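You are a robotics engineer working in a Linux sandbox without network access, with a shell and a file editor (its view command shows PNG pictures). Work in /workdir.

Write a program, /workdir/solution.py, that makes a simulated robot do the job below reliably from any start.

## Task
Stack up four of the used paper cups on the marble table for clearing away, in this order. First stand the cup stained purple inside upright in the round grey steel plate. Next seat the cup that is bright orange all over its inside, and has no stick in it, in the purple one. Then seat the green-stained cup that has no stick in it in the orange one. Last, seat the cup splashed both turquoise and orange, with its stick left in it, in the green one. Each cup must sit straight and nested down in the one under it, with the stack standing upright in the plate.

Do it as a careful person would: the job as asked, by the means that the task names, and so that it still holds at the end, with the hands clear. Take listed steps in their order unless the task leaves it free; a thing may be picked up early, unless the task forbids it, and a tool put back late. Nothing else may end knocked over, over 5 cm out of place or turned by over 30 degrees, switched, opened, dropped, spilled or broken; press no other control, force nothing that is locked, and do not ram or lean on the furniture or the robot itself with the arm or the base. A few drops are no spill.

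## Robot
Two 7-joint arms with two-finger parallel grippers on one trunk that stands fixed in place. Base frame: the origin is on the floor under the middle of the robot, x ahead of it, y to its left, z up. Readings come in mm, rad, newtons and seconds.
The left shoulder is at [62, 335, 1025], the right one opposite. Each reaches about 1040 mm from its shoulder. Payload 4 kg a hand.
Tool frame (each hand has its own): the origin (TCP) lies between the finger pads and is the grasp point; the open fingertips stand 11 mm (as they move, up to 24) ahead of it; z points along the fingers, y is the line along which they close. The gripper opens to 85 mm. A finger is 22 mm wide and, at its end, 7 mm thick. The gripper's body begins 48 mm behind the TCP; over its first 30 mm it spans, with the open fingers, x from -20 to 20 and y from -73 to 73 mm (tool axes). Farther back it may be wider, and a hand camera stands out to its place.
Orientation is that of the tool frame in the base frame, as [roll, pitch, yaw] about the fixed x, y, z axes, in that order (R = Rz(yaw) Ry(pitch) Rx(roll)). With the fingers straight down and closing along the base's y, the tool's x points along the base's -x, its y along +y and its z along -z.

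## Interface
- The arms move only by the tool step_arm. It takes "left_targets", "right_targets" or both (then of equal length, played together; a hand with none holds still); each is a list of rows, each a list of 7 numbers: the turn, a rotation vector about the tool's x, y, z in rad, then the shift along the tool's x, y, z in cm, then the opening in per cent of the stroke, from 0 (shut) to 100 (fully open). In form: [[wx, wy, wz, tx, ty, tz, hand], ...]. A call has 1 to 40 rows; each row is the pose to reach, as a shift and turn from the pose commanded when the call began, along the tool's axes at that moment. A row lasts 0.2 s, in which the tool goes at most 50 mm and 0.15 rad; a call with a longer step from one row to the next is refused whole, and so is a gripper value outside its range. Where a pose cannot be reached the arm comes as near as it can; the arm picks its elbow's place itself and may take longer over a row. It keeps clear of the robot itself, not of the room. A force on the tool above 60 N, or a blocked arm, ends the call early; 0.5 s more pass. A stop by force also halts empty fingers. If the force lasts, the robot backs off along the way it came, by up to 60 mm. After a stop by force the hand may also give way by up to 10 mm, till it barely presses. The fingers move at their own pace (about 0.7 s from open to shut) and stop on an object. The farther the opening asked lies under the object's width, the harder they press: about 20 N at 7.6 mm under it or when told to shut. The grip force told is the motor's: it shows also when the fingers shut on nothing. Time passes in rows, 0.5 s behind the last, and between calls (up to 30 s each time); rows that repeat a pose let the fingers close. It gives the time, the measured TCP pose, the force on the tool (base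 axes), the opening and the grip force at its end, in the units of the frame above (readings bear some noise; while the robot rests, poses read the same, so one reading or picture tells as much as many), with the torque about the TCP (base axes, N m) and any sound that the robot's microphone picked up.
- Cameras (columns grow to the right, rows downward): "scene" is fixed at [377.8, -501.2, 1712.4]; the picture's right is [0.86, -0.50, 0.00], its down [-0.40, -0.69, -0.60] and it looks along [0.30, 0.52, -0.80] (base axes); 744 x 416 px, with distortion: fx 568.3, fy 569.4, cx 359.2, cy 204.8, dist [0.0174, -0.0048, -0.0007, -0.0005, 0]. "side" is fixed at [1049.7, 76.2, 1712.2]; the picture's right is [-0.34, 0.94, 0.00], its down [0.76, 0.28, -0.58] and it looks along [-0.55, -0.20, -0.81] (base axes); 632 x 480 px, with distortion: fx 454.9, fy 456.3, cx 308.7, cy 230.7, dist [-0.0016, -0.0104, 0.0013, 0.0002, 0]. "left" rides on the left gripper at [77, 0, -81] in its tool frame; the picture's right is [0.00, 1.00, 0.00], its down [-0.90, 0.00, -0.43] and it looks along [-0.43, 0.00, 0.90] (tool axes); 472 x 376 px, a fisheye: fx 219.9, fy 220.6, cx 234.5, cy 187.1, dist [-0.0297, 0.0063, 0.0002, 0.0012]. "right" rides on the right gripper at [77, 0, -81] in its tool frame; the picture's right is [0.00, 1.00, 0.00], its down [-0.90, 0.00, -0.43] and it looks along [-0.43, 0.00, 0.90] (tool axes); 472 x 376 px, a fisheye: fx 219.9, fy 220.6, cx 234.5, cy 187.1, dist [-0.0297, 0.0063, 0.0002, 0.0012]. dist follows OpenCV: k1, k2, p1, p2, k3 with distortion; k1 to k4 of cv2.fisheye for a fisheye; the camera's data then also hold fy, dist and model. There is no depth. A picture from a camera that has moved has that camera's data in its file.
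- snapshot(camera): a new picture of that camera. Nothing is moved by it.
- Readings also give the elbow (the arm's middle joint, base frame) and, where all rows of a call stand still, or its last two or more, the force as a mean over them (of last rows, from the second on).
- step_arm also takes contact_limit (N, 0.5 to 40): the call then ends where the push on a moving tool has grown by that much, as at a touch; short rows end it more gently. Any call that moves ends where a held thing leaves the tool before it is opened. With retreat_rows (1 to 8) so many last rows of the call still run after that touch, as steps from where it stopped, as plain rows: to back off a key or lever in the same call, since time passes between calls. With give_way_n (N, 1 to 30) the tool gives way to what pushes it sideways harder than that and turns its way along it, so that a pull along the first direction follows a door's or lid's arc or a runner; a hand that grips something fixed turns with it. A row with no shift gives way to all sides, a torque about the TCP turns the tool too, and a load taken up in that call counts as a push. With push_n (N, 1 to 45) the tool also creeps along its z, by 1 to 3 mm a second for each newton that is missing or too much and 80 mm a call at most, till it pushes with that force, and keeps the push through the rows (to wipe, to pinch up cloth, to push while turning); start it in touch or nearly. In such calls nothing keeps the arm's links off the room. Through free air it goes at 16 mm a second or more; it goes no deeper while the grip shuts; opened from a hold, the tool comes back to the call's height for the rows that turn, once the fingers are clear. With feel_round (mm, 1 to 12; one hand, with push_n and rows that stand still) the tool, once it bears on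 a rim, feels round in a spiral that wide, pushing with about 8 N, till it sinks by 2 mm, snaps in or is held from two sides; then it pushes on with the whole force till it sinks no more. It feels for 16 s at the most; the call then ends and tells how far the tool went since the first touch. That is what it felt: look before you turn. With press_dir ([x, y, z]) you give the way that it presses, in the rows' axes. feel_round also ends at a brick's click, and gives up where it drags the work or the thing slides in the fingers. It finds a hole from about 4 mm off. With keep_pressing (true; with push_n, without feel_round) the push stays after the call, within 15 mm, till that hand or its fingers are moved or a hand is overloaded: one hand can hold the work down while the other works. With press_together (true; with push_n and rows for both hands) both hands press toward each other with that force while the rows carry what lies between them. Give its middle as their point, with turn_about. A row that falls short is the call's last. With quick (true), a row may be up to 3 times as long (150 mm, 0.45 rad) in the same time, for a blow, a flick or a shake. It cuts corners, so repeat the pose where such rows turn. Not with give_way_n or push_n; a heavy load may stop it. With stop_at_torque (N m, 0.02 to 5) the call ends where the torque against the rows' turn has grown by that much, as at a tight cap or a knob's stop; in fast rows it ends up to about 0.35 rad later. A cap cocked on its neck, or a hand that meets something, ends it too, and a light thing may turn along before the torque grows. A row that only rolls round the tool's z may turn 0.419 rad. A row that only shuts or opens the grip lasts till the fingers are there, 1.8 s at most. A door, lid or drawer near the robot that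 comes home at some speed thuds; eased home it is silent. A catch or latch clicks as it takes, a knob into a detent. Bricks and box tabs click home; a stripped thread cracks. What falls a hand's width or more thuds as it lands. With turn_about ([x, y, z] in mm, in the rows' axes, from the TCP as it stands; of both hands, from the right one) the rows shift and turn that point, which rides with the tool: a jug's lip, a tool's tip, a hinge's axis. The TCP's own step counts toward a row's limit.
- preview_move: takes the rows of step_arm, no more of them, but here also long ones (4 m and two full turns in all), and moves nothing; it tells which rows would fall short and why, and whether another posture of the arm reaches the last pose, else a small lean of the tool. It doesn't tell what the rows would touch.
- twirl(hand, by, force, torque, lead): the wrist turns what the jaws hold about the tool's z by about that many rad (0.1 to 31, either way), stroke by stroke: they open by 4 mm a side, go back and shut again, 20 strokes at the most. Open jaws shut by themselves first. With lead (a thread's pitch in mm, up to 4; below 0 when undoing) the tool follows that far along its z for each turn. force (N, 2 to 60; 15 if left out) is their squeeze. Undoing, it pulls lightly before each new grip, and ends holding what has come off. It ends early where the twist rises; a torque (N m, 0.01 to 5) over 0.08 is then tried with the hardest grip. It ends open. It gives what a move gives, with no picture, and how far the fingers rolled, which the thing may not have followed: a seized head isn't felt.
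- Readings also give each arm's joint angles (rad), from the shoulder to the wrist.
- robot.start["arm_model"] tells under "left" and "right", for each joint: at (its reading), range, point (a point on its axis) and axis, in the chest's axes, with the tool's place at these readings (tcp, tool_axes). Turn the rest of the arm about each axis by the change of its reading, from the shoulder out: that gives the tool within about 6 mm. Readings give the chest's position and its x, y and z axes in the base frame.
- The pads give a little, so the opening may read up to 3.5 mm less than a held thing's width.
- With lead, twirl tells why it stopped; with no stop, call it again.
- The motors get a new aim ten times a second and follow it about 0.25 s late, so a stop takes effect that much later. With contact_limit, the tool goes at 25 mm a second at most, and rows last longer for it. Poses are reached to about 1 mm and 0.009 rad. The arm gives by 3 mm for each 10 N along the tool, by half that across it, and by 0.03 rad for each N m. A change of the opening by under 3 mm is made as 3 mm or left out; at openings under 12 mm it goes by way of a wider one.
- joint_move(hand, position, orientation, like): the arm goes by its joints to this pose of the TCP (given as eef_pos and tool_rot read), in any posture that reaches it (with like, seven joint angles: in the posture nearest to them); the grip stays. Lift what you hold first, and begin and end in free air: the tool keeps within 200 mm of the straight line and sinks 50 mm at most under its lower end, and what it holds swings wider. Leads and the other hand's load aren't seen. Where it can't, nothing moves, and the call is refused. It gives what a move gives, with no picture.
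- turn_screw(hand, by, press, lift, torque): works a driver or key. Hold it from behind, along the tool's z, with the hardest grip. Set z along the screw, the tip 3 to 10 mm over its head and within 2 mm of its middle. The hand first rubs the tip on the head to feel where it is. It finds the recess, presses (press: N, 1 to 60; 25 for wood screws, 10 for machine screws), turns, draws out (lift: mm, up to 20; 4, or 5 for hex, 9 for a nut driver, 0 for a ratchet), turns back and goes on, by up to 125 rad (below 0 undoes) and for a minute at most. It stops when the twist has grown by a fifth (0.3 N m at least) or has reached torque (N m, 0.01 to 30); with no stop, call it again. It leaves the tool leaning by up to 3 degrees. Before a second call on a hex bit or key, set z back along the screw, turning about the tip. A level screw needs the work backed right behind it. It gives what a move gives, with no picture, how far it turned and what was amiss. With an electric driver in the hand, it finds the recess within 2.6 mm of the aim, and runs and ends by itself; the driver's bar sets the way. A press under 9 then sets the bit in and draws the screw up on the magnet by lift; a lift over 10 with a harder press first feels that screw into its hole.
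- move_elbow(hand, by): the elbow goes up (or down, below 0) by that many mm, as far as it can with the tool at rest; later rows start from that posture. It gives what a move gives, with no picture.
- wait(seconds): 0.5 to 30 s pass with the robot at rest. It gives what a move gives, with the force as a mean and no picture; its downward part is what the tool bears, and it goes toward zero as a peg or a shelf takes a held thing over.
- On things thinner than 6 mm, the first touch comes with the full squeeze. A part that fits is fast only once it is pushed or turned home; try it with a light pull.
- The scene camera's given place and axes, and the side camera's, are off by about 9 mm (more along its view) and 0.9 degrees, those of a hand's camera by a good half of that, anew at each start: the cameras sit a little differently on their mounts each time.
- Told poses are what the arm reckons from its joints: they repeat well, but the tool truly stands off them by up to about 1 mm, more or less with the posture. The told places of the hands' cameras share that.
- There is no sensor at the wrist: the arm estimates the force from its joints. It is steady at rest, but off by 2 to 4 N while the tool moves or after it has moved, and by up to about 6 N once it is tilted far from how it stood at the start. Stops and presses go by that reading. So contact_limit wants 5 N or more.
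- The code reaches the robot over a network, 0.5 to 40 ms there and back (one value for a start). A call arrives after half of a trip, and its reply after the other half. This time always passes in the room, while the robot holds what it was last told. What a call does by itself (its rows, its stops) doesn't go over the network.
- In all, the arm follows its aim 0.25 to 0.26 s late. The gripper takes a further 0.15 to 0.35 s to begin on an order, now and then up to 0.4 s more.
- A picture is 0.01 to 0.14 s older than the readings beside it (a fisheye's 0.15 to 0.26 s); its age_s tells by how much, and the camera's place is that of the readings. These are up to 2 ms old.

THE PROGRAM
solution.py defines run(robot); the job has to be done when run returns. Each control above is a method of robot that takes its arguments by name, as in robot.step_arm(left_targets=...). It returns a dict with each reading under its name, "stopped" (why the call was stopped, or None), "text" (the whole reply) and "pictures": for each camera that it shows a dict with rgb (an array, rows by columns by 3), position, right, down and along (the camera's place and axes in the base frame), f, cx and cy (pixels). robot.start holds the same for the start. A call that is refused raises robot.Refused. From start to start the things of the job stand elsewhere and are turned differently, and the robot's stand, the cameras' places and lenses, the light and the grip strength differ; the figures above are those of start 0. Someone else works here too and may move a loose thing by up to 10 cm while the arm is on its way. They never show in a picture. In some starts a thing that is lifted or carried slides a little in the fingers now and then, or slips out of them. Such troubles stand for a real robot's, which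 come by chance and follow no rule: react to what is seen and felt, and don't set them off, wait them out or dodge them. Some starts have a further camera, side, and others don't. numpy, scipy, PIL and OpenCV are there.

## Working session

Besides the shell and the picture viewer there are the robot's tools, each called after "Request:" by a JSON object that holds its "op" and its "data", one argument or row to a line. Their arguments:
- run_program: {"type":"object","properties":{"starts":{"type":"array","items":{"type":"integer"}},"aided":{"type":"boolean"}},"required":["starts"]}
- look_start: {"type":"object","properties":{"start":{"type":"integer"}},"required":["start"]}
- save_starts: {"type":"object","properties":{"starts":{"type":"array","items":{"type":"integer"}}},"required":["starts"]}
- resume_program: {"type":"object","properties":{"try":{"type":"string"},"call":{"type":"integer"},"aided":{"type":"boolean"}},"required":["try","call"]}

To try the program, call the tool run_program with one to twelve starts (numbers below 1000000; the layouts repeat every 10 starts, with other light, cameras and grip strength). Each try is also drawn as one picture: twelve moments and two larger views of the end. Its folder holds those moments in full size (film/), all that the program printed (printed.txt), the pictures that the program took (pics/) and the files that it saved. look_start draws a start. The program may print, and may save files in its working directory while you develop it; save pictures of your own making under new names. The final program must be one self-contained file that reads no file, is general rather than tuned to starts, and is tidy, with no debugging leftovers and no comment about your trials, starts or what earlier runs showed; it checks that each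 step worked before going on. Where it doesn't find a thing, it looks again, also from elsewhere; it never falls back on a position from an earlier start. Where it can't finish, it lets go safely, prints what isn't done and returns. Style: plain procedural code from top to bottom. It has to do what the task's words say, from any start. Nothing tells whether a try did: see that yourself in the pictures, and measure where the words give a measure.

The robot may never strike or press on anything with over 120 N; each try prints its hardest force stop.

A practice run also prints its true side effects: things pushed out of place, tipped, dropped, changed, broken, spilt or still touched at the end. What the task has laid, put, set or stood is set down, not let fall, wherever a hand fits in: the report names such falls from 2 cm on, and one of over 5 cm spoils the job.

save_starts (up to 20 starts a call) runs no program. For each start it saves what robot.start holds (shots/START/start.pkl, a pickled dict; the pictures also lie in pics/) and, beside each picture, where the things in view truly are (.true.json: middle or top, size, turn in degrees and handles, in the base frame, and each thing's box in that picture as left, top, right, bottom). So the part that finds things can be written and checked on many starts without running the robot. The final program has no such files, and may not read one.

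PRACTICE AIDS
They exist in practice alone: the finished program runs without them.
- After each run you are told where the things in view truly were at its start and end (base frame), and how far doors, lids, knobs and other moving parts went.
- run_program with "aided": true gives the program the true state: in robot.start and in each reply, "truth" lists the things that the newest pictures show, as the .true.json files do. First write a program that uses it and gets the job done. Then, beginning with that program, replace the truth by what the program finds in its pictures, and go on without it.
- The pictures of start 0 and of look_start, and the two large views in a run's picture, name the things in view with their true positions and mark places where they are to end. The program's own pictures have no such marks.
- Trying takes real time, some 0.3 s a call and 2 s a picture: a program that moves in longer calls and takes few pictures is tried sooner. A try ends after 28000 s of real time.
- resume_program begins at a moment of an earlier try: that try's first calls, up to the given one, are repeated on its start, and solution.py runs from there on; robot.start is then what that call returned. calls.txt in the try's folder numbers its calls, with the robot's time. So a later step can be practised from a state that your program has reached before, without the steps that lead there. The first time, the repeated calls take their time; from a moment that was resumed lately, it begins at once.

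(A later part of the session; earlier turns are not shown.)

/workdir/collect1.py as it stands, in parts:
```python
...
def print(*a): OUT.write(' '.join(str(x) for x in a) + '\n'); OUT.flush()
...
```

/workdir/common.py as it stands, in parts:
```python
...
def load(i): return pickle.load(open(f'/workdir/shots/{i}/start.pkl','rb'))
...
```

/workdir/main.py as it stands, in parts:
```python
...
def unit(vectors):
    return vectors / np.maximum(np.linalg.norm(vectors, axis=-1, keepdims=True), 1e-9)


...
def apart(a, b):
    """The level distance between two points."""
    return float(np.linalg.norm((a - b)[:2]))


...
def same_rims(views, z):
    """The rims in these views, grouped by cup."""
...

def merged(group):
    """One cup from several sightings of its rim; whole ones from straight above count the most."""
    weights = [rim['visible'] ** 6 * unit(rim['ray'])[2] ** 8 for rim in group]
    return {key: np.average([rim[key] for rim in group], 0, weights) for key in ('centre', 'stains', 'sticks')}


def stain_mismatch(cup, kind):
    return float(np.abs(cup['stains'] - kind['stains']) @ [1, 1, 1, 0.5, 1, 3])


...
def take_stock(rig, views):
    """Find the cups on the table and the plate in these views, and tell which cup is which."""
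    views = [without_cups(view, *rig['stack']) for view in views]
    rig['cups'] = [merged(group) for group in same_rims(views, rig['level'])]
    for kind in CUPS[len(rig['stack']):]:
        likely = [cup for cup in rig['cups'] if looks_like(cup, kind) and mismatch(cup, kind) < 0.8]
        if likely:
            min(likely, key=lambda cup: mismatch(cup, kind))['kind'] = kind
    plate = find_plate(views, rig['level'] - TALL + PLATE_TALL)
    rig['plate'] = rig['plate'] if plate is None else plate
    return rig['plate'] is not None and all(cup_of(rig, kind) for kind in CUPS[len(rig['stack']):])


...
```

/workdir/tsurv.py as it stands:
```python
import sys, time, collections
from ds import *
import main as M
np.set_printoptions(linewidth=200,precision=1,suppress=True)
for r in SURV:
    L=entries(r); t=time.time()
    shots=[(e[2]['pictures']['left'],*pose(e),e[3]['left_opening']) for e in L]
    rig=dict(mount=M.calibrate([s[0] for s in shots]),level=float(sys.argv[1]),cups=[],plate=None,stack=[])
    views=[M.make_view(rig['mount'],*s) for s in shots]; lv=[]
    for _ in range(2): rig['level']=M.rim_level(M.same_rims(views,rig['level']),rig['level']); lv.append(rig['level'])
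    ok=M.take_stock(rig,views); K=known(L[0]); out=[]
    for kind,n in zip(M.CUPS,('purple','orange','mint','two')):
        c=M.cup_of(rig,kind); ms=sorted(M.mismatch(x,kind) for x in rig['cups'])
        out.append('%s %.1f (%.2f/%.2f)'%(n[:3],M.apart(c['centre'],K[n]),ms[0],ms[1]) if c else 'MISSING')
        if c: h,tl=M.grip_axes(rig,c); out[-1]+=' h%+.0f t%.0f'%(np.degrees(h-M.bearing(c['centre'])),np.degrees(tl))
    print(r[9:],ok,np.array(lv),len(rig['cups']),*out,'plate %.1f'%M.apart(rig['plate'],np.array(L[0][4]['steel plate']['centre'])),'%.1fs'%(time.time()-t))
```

View /workdir/view/a.png

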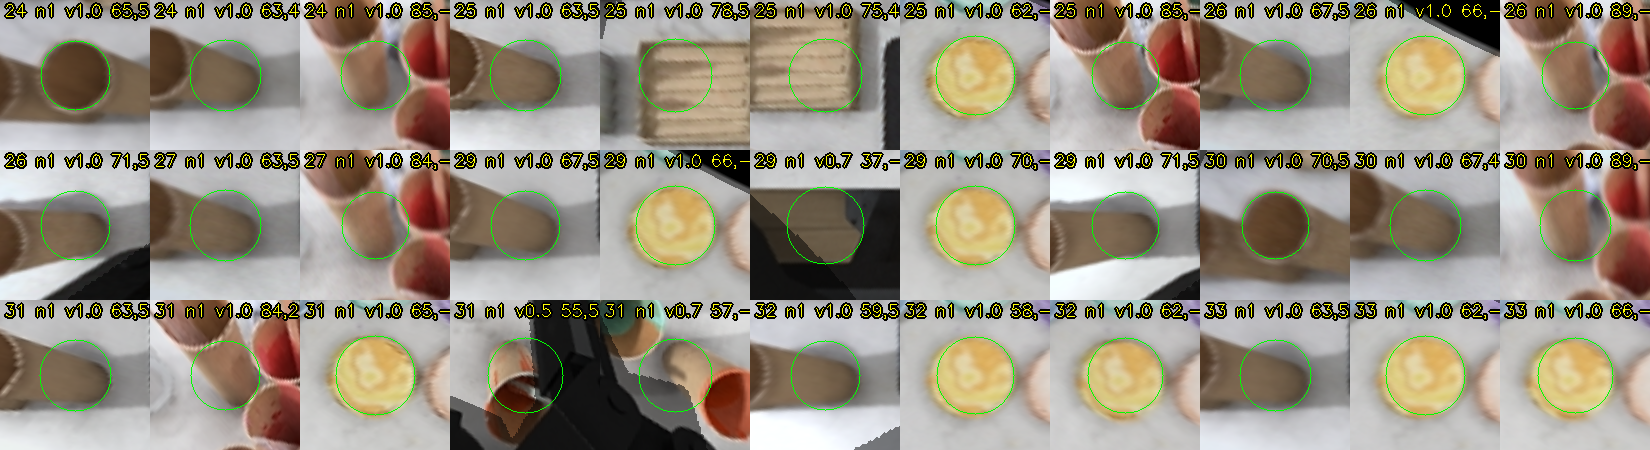

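```bash
cd /workdir && python - <<'E'
s=open('main.py').read()
old=s[s.index('def merged(group):'):s.index('def stain_mismatch')]
new='''def standing_cups(groups):
    """One entry for each cup that was seen twice, or whole and from above. Such sightings also count the most."""
    weighted = [([rim['visible'] ** 6 * unit(rim['ray'])[2] ** 8 for rim in group], group) for group in groups]
    cups = []
    for weights, group in sorted(weighted, key=lambda pair: -sum(pair[0])):
        cup = {key: np.average([rim[key] for rim in group], 0, np.add(weights, 1e-9)) for key in ('centre', 'stains', 'sticks')}
        if (len(group) > 1 or weights[0] > 0.12) and all(apart(cup['centre'], other['centre']) > 60 for other in cups):
            cups.append(cup)
    return cups


'''
s=s.replace(old,new).replace("[merged(group) for group in same_rims(views, rig['level'])]","standing_cups(same_rims(views, rig['level']))")
open('main.py','w').write(s)
E
python tsurv.py 932 | cut -c1-170
cat > devtail.py <<'E'


# ======== development tracing ========
import pickle as _pickle, traceback as _tb
_OUT = open('out.txt', 'w'); _LOG = []; _T = {}; _D = [0]
_N = ['purple-stained paper cup', 'orange-stained paper cup', 'mint-stained paper cup', 'two-tone paper cup', 'steel plate']
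def _w(*a): _OUT.write('  ' * _D[0] + ' '.join(str(x) for x in a) + '\n'); _OUT.flush()
def _f(x):
    if isinstance(x, np.ndarray): return str(np.round(x, 2 if np.abs(x).max() < 2 else 1).tolist()) if x.size <= 6 else '..'
    if isinstance(x, (tuple, list)): return '(' + ' '.join(_f(y) for y in x) + ')'
    if isinstance(x, dict): return '{%s}' % _f(x.get('centre', x.get('name', '')))
    if isinstance(x, float): return '%.2f' % x
    return str(x)
class _Proxy:
    def __init__(s, r): s.r = r; s.start = r.start; s.Refused = r.Refused; s.last = r.start; s.n = 0
    def __getattr__(s, name):
        def call(**kw):
            r = getattr(s.r, name)(**kw); s.n += 1
            for t in r.get('truth') or []:
                if isinstance(t, dict): _T[t['name']] = t
            if name == 'snapshot':
                _LOG.append((s.n, kw['camera'], r, {k: v for k, v in s.last.items() if k != 'pictures'}, dict(_T)))
                _w('#%d snap' % s.n, ' | '.join('%s %s t%d' % (n[:3], [int(v) for v in _T[n]['centre']], _T[n]['tilt']) for n in _N if n in _T))
            elif 'left_eef_pos' in r:
                s.last = r
                _w('#%d %s %.0fs' % (s.n, name[:5], r['time_s']), r['left_eef_pos'], 'Fz', r['left_wrist_force'][2], 'op', r['left_opening'], r['left_grasp_force'], 'STOP ' + r['stopped'] if r['stopped'] else '')
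            return r
        return call
def _wrap(name, quiet):
    f = globals()[name]
    def g(*a, **k):
        if not quiet: _w('>', name); _D[0] += 1
        r = f(*a, **k)
        if not quiet: _D[0] -= 1
        extra = ''
        if name == 'find_again': extra = _f(a[2]['centre'])
        if name in ('find_seat', 'check_top', 'survey'): extra = 'plate %s stack %s level %.1f' % (_f(a[0]['plate']), _f(a[0]['stack']), a[0]['level'])
        if name != 'move' or not r: _w('<', name, _f(r), extra)
        return r
    globals()[name] = g
for _n in 'survey stack_cup reach_for grip_cup lift_cup carry_to_seat lower_cup let_go ease_in check_top put_back'.split(): _wrap(_n, False)
for _n in 'find_again grip_axes track_cup find_seat find_plate move'.split(): _wrap(_n, True)
_run = run
def run(robot):
    try: _run(_Proxy(robot))
    except Exception: _w(_tb.format_exc()); raise
    finally: _pickle.dump(_LOG, open('log.pkl', 'wb'))
E
cat main.py devtail.py > solution.py
```

```text
start24 True [930.7 930.6] 10 pur 0.6 (0.11/1.21) h+10 t33 ora 2.8 (0.09/1.61) h+0 t30 min 0.7 (0.12/1.11) h+10 t26 two 1.9 (0.18/0.91) h+0 t26 plate 1.2 4.8s
start25 True [931.1 931. ] 10 pur 0.2 (0.10/1.21) h+0 t28 ora 1.2 (0.05/1.71) h+0 t28 min 0.4 (0.11/1.14) h+5 t26 two 0.7 (0.18/1.14) h+0 t26 plate 2.7 5.2s
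start26 True [929. 929.] 10 pur 1.3 (0.13/1.22) h+0 t35 ora 1.6 (0.11/1.60) h+0 t36 min 0.7 (0.12/1.11) h+0 t26 two 0.4 (0.37/1.13) h+0 t26 plate 1.7 5.6s
start27 True [931.2 931.4] 10 pur 0.8 (0.10/1.21) h+0 t28 ora 3.3 (0.05/1.62) h+0 t33 min 1.1 (0.03/1.06) h+0 t26 two 3.5 (0.19/1.21) h+0 t26 plate 1.2 5.6s
start28 True [930.6 930.8] 10 pur 1.1 (0.08/1.22) h+0 t32 ora 1.6 (0.05/1.56) h+0 t28 min 1.5 (0.02/1.13) h+0 t26 two 5.9 (0.20/0.98) h+0 t26 plate 2.7 6.2s
start29 True [929.6 929.6] 10 pur 1.0 (0.09/1.22) h+0 t32 ora 0.8 (0.09/1.63) h+0 t27 min 2.1 (0.09/1.03) h+0 t26 two 2.0 (0.22/1.08) h+0 t26 plate 1.8 5.6s
start30 True [930.3 930.3] 9 pur 1.1 (0.04/1.20) h+15 t41 ora 1.4 (0.03/1.60) h+0 t41 min 1.4 (0.15/1.13) h+0 t29 two 0.5 (0.53/1.13) h+0 t28 plate 0.8 4.8s
start31 True [931.2 931.2] 10 pur 2.0 (0.04/1.21) h+0 t26 ora 1.2 (0.10/1.62) h+0 t26 min 0.9 (0.18/1.29) h+0 t26 two 2.9 (0.11/1.18) h+0 t26 plate 0.9 5.6s
start32 True [930.9 931.1] 10 pur 0.4 (0.02/1.22) h+0 t26 ora 3.0 (0.13/1.52) h+0 t26 min 0.8 (0.08/1.19) h+5 t26 two 1.5 (0.08/1.06) h+0 t26 plate 7.2 5.0s
start33 True [931.3 931.2] 10 pur 1.6 (0.04/1.22) h+0 t26 ora 0.8 (0.11/1.69) h+0 t29 min 1.1 (0.04/1.24) h+0 t26 two 1.7 (0.11/1.07) h+0 t26 plate 6.3 5.1s
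```

Request:
{"op": "run_program", "data": {
  "starts": [34,35],
  "aided": true
}}

```text
start 34: the program ran to its end; ended at 164 s after 112 calls; force stops 0; side effects: none; picture: runs/008_start34/film.png
truly, at the start (base frame, mm): purple-stained paper cup middle [743.0, -83.0, 892.0], turned -90.0 degrees; steel plate middle [712.0, 78.0, 860.0], turned -92.0 degrees; orange-stained paper cup middle [568.0, -264.0, 892.0], turned 13.0 degrees; mint-stained paper cup middle [645.0, -116.0, 892.0], turned -90.0 degrees; cup orange top [568.0, -264.0, 856.0], turned 13.0 degrees; two-tone paper cup middle [520.0, -40.0, 892.0], turned -90.0 degrees; cup front top [644.0, -116.0, 857.0], turned -90.0 degrees; mint-stained stirring stick middle [522.0, -55.0, 910.0], turned -60.0 degrees; scale tare button middle [644.0, 315.0, 869.0], slid to -0.0 (shut 0.0, open 2.0); cream-stained stirring stick middle [759.0, -215.0, 903.0], turned 179.0 degrees
truly, at the end (base frame, mm): purple-stained paper cup middle [714.0, 83.0, 895.0], turned -82.0 degrees; steel plate middle [712.0, 78.0, 860.0], turned -92.0 degrees; orange-stained paper cup middle [714.0, 84.0, 918.0], turned 61.0 degrees; cup purple top [714.0, 83.0, 859.0], turned -82.0 degrees; mint-stained paper cup middle [714.0, 83.0, 947.0], turned -72.0 degrees; cup orange top [714.0, 83.0, 883.0], turned 61.0 degrees; two-tone paper cup middle [714.0, 83.0, 972.0], turned -69.0 degrees; cup front top [714.0, 83.0, 912.0], turned -72.0 degrees; mint-stained stirring stick middle [721.0, 70.0, 990.0], turned -37.0 degrees; clear bottle cap middle [910.0, 78.0, 957.0], turned -90.0 degrees; peach-stained stirring stick middle [892.0, -13.0, 930.0], turned 78.0 degrees; clear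 bottle middle [910.0, 78.0, 906.0], turned -90.0 degrees; marbled stirring stick middle [791.0, -124.0, 906.0], turned 157.0 degrees; white-tipped stirring stick middle [804.0, -116.0, 896.0], turned 142.0 degrees; pink-stained paper cup middle [803.0, -124.0, 892.0], turned -90.0 degrees; peach-stained paper cup middle [912.0, -40.0, 892.0], turned -90.0 degrees
truly, parts that move: scale tare button slides from 0 (shut) to 2 (open) mm: -0 at the start, -0 to -0 on the way, -0 at the end
All four cups are nested in the plate.

start 35: the program ran to its end; ended at 157 s after 105 calls; force stops 0; side effects: none; picture: runs/008_start35/film.png
truly, at the start (base frame, mm): purple-stained paper cup middle [743.0, -33.0, 892.0], turned -90.0 degrees; steel plate middle [687.0, 136.0, 860.0], turned -86.0 degrees; orange-stained paper cup middle [592.0, -229.0, 892.0], turned -87.0 degrees; cup purple top [743.0, -34.0, 856.0], turned -90.0 degrees; mint-stained paper cup middle [634.0, -87.0, 892.0], turned -124.0 degrees; cup orange top [592.0, -228.0, 856.0], turned -87.0 degrees; two-tone paper cup middle [520.0, 10.0, 892.0], turned -90.0 degrees; cup front top [634.0, -87.0, 857.0], turned -124.0 degrees; mint-stained stirring stick middle [522.0, -5.0, 910.0], turned -60.0 degrees; scale tare button middle [644.0, 365.0, 869.0], slid to -0.0 (shut 0.0, open 2.0)
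truly, at the end (base frame, mm): purple-stained paper cup middle [686.0, 137.0, 895.0], turned -77.0 degrees; steel plate middle [687.0, 136.0, 860.0], turned -86.0 degrees; orange-stained paper cup middle [686.0, 137.0, 919.0], turned -57.0 degrees; cup purple top [686.0, 137.0, 859.0], turned -77.0 degrees; mint-stained paper cup middle [685.0, 137.0, 949.0], turned -106.0 degrees; cup orange top [686.0, 137.0, 884.0], turned -57.0 degrees; two-tone paper cup middle [685.0, 138.0, 975.0], turned -73.0 degrees; cup front top [685.0, 137.0, 914.0], turned -106.0 degrees; mint-stained stirring stick middle [691.0, 124.0, 993.0], turned -43.0 degrees; clear bottle cap middle [910.0, 128.0, 957.0], turned -90.0 degrees; peach-stained stirring stick middle [892.0, 37.0, 930.0], turned 78.0 degrees; marbled stirring stick middle [791.0, -74.0, 906.0], turned 157.0 degrees; clear bottle middle [910.0, 128.0, 906.0], turned -90.0 degrees; white-tipped stirring stick middle [804.0, -66.0, 896.0], turned 142.0 degrees; pink-stained paper cup middle [803.0, -74.0, 892.0], turned -90.0 degrees; scale tare button middle [644.0, 365.0, 869.0], slid to -0.0 (shut 0.0, open 2.0)
truly, parts that move: scale tare button slides from 0 (shut) to 2 (open) mm: -0 at the start, -0 to -0 on the way, -0 at the end
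All four cups are nested in the plate.
```

```bash
cd /workdir && grep -v -E "^ *#[0-9]+ (step_|wait)" runs/008_start34/out.txt | cut -c1-190 | sed -n '8,75p'
```

```text
< survey None plate [713.4, 78.1, 865.4] stack () level 929.4
> stack_cup
  > reach_for
    < grip_axes (-0.38 0.57) 
    #12 snap pur [743, -83, 892] t0 | ora [568, -264, 892] t0 | min [645, -116, 892] t0 | two [520, -40, 892] t0 | ste [712, 78, 860] t0
    < find_again True [742.8, -82.5, 929.4]
    #14 snap pur [743, -83, 892] t0 | ora [568, -264, 892] t0 | min [645, -116, 892] t0 | two [520, -40, 892] t0 | ste [712, 78, 860] t0
    < find_again True [743.4, -82.6, 929.4]
    #16 snap pur [743, -83, 892] t0 | ora [568, -264, 892] t0 | min [645, -116, 892] t0 | two [520, -40, 892] t0 | ste [712, 78, 860] t0
    < find_again True [742.9, -83.0, 929.4]
  < reach_for 0.57 
  > grip_cup
    #21 snap pur [744, -82, 892] t0 | ora [568, -264, 892] t0 | min [645, -116, 892] t0 | two [520, -40, 892] t0 | ste [712, 78, 860] t0
  < grip_cup {[743.9, -81.8, 929.4]} 
  > lift_cup
  < lift_cup True 
  > carry_to_seat
    #26 snap pur [626, 113, 1017] t0 | ora [568, -264, 892] t0 | min [645, -116, 892] t0 | two [520, -40, 892] t0 | ste [712, 78, 860] t0
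    < track_cup ([625.3, 113.8, 1055.2] [-0.01, 0.0, 1.0]) 
    < find_plate [713.1, 80.3, 865.4] 
    < find_seat True plate [713.1, 80.3, 865.4] stack () level 929.4
  < carry_to_seat ([713.0, 79.6, 933.9] ..) 
  > lower_cup
    #30 snap pur [713, 82, 896] t3 | ora [568, -264, 892] t0 | min [645, -116, 892] t0 | two [520, -40, 892] t0 | ste [712, 78, 860] t0
    < track_cup ([711.5, 80.5, 934.0] [-0.04, -0.04, 1.0]) 
    < find_plate [711.6, 80.2, 865.4] 
  < lower_cup ([711.5, 80.5, 934.0] [-0.04, -0.04, 1.0]) 
  > let_go
    #32 snap pur [714, 84, 895] t0 | ora [568, -264, 892] t0 | min [645, -116, 892] t0 | two [520, -40, 892] t0 | ste [712, 78, 860] t0
    < track_cup ([713.5, 84.2, 933.8] [-0.0, 0.0, 1.0]) 
  < let_go ([713.5, 84.2, 933.8] [-0.0, 0.0, 1.0]) 
  > ease_in
  < ease_in ([713.5, 84.2, 933.8] [-0.0, 0.0, 1.0]) 
  > check_top
    #34 snap pur [714, 84, 895] t0 | ora [568, -264, 892] t0 | min [645, -116, 892] t0 | two [520, -40, 892] t0 | ste [712, 78, 860] t0
    < find_plate [713.1, 77.5, 865.4] 
  < check_top True plate [713.1, 77.5, 865.4] stack ([714.2, 84.2, 933.8]) level 929.4
< stack_cup True 
> stack_cup
  > reach_for
    < grip_axes (-0.87 0.53) 
    #37 snap pur [714, 84, 895] t0 | ora [568, -264, 892] t0 | min [645, -116, 892] t0 | two [520, -40, 892] t0 | ste [712, 78, 860] t0
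    < find_again True [571.4, -264.9, 929.4]
    #39 snap pur [714, 84, 895] t0 | ora [592, -201, 892] t0 | min [645, -116, 892] t0 | two [520, -40, 892] t0 | ste [712, 78, 860] t0
    < find_again False [571.4, -264.9, 929.4]
    < grip_axes (-0.87 0.53) 
    #42 snap pur [714, 84, 895] t0 | ora [592, -201, 892] t0 | min [645, -116, 892] t0 | two [520, -40, 892] t0 | ste [712, 78, 860] t0
    < find_again True [592.0, -200.6, 929.4]
    < grip_axes (-1.23 0.47) 
    #44 snap pur [714, 84, 895] t0 | ora [592, -201, 892] t0 | min [645, -116, 892] t0 | two [520, -40, 892] t0 | ste [712, 78, 860] t0
    < find_again True [593.5, -201.9, 929.4]
    #46 snap pur [714, 84, 895] t0 | ora [592, -201, 892] t0 | min [645, -116, 892] t0 | two [520, -40, 892] t0 | ste [712, 78, 860] t0
    < find_again True [592.3, -201.2, 929.4]
    #48 snap pur [714, 84, 895] t0 | ora [592, -201, 892] t0 | min [645, -116, 892] t0 | two [520, -40, 892] t0 | ste [712, 78, 860] t0
    < find_again True [592.1, -201.3, 929.4]
  < reach_for 0.47 
  > grip_cup
    #53 snap pur [714, 84, 895] t0 | ora [593, -201, 892] t0 | min [645, -116, 892] t0 | two [520, -40, 892] t0 | ste [712, 78, 860] t0
  < grip_cup {[593.7, -201.1, 929.4]} 
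  > lift_cup
  < lift_cup True 
  > carry_to_seat
    #56 snap pur [714, 84, 895] t0 | ora [626, 118, 1019] t0 | min [645, -116, 892] t0 | two [520, -40, 892] t0 | ste [712, 78, 860] t0
    < track_cup ([627.0, 117.8, 1057.2] [0.0, -0.01, 1.0]) 
    < find_plate [713.0, 78.7, 865.4] 
    < find_seat True plate [713.0, 78.7, 865.4] stack ([714.2, 84.2, 933.8]) level 929.4
  < carry_to_seat ([713.2, 84.0, 956.9] ..) 
  > lower_cup
```

View /workdir/runs/008_start34/film.png

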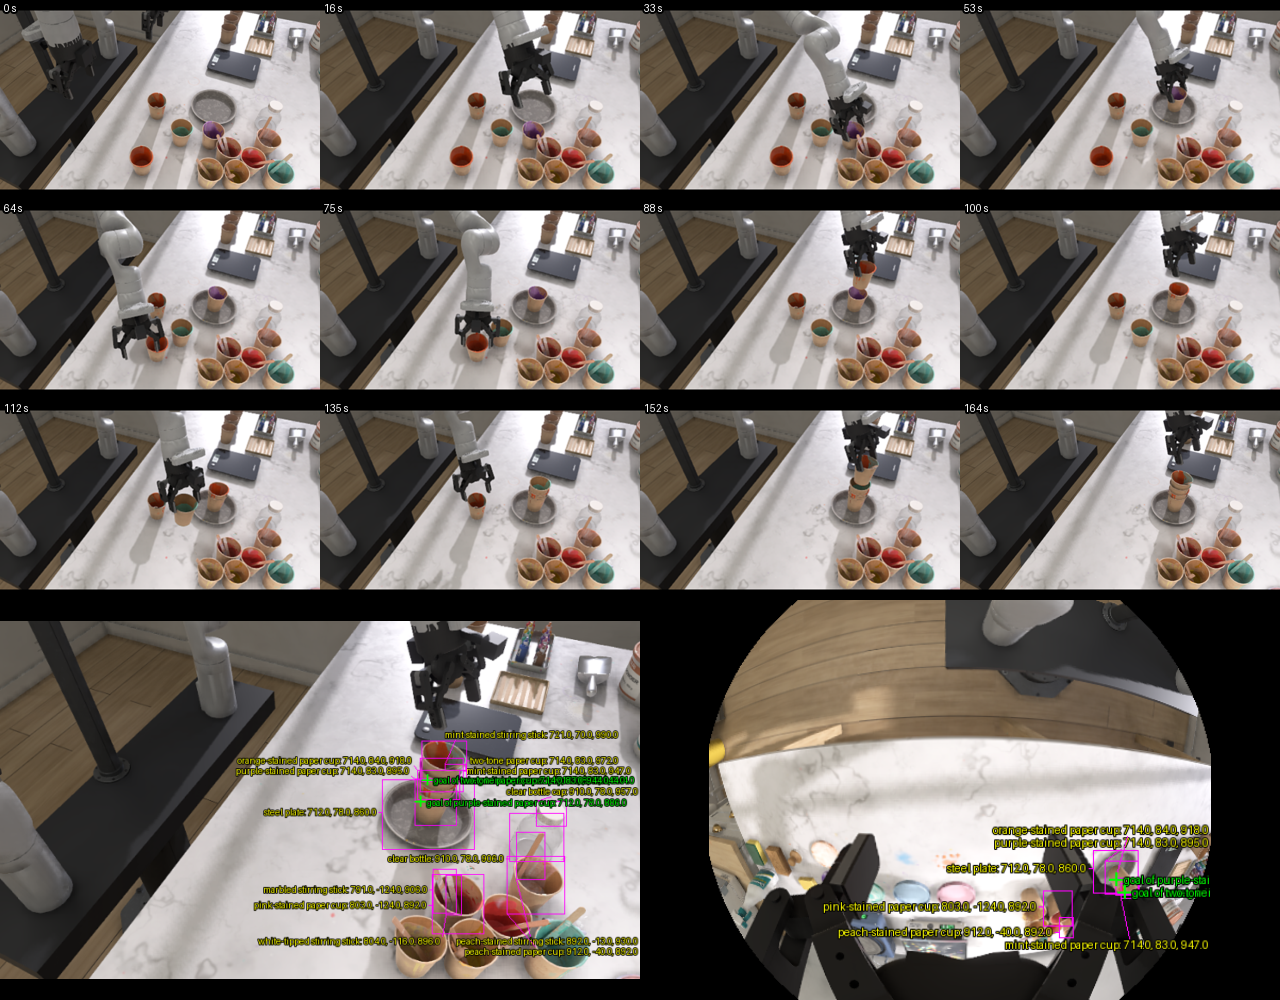

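```bash
cd /workdir && cat > rep.py <<'E'
import sys, glob, pickle, re, numpy as np
N=['purple-stained paper cup','orange-stained paper cup','mint-stained paper cup','two-tone paper cup']
for r in sorted(glob.glob('runs/%s_*'%sys.argv[1]),key=lambda r:int(r.split('start')[1])):
    t=open(r+'/out.txt').read(); L=pickle.load(open(r+'/log.pkl','rb')); T=L[-1][4]; s=''
    if T:
        c=[np.array(T[n]['centre']) for n in N]
        s='plate %.0f pitch %s off %.0f tilt %s'%(np.linalg.norm((c[0]-T['steel plate']['centre'])[:2]),[int(c[k][2]-c[k-1][2]) for k in (1,2,3)],max(np.linalg.norm((c[k]-c[k-1])[:2]) for k in (1,2,3)),[int(T[n]['tilt']) for n in N])
    z=re.findall(r'< check_top True .* stack \((.*)\) level',t); est=np.diff([float(x.split(',')[-1].strip(' [')) for x in z[-1].split(']')[:-1]]).round().astype(int).tolist() if z else ''
    ev={k:len(re.findall(p,t)) for k,p in dict(retry=r'< stack_cup False',unseen=r'< find_again False',aim=r'< grip_axes',left='left the tool',stop=r'STOP (?!.*left the tool)',notrack='track_cup None',noseat='find_seat False',ease=r'> ease_in\n +#',back='> put_back',short='< move False',surv='> survey',err='Traceback').items()}
    ev['aim']-=4; ev['surv']-=1
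    gf=[float(x) for x in re.findall(r'op [\d.]+ ([\d.]+)',t)]
    print(r[9:],s,'est',est,'grip<=%.0f'%max(gf),{k:v for k,v in ev.items() if v})
E
python rep.py 008; grep -n -i goal shots/0/pics/000_scene.true.json | head -3; python - <<'E'
import json
d=json.load(open('/workdir/shots/0/pics/000_scene.true.json')); print(d.keys())
E
```

```text
start34 plate 5 pitch [23, 29, 25] off 1 tilt [0, 0, 1, 0] est [21, 30, 25] grip<=16 {'unseen': 1, 'aim': 2}
start35 plate 1 pitch [24, 30, 26] off 1 tilt [0, 1, 0, 1] est [24, 29, 27] grip<=10 {'stop': 1, 'short': 1}
dict_keys(['time_s', 'things'])
```

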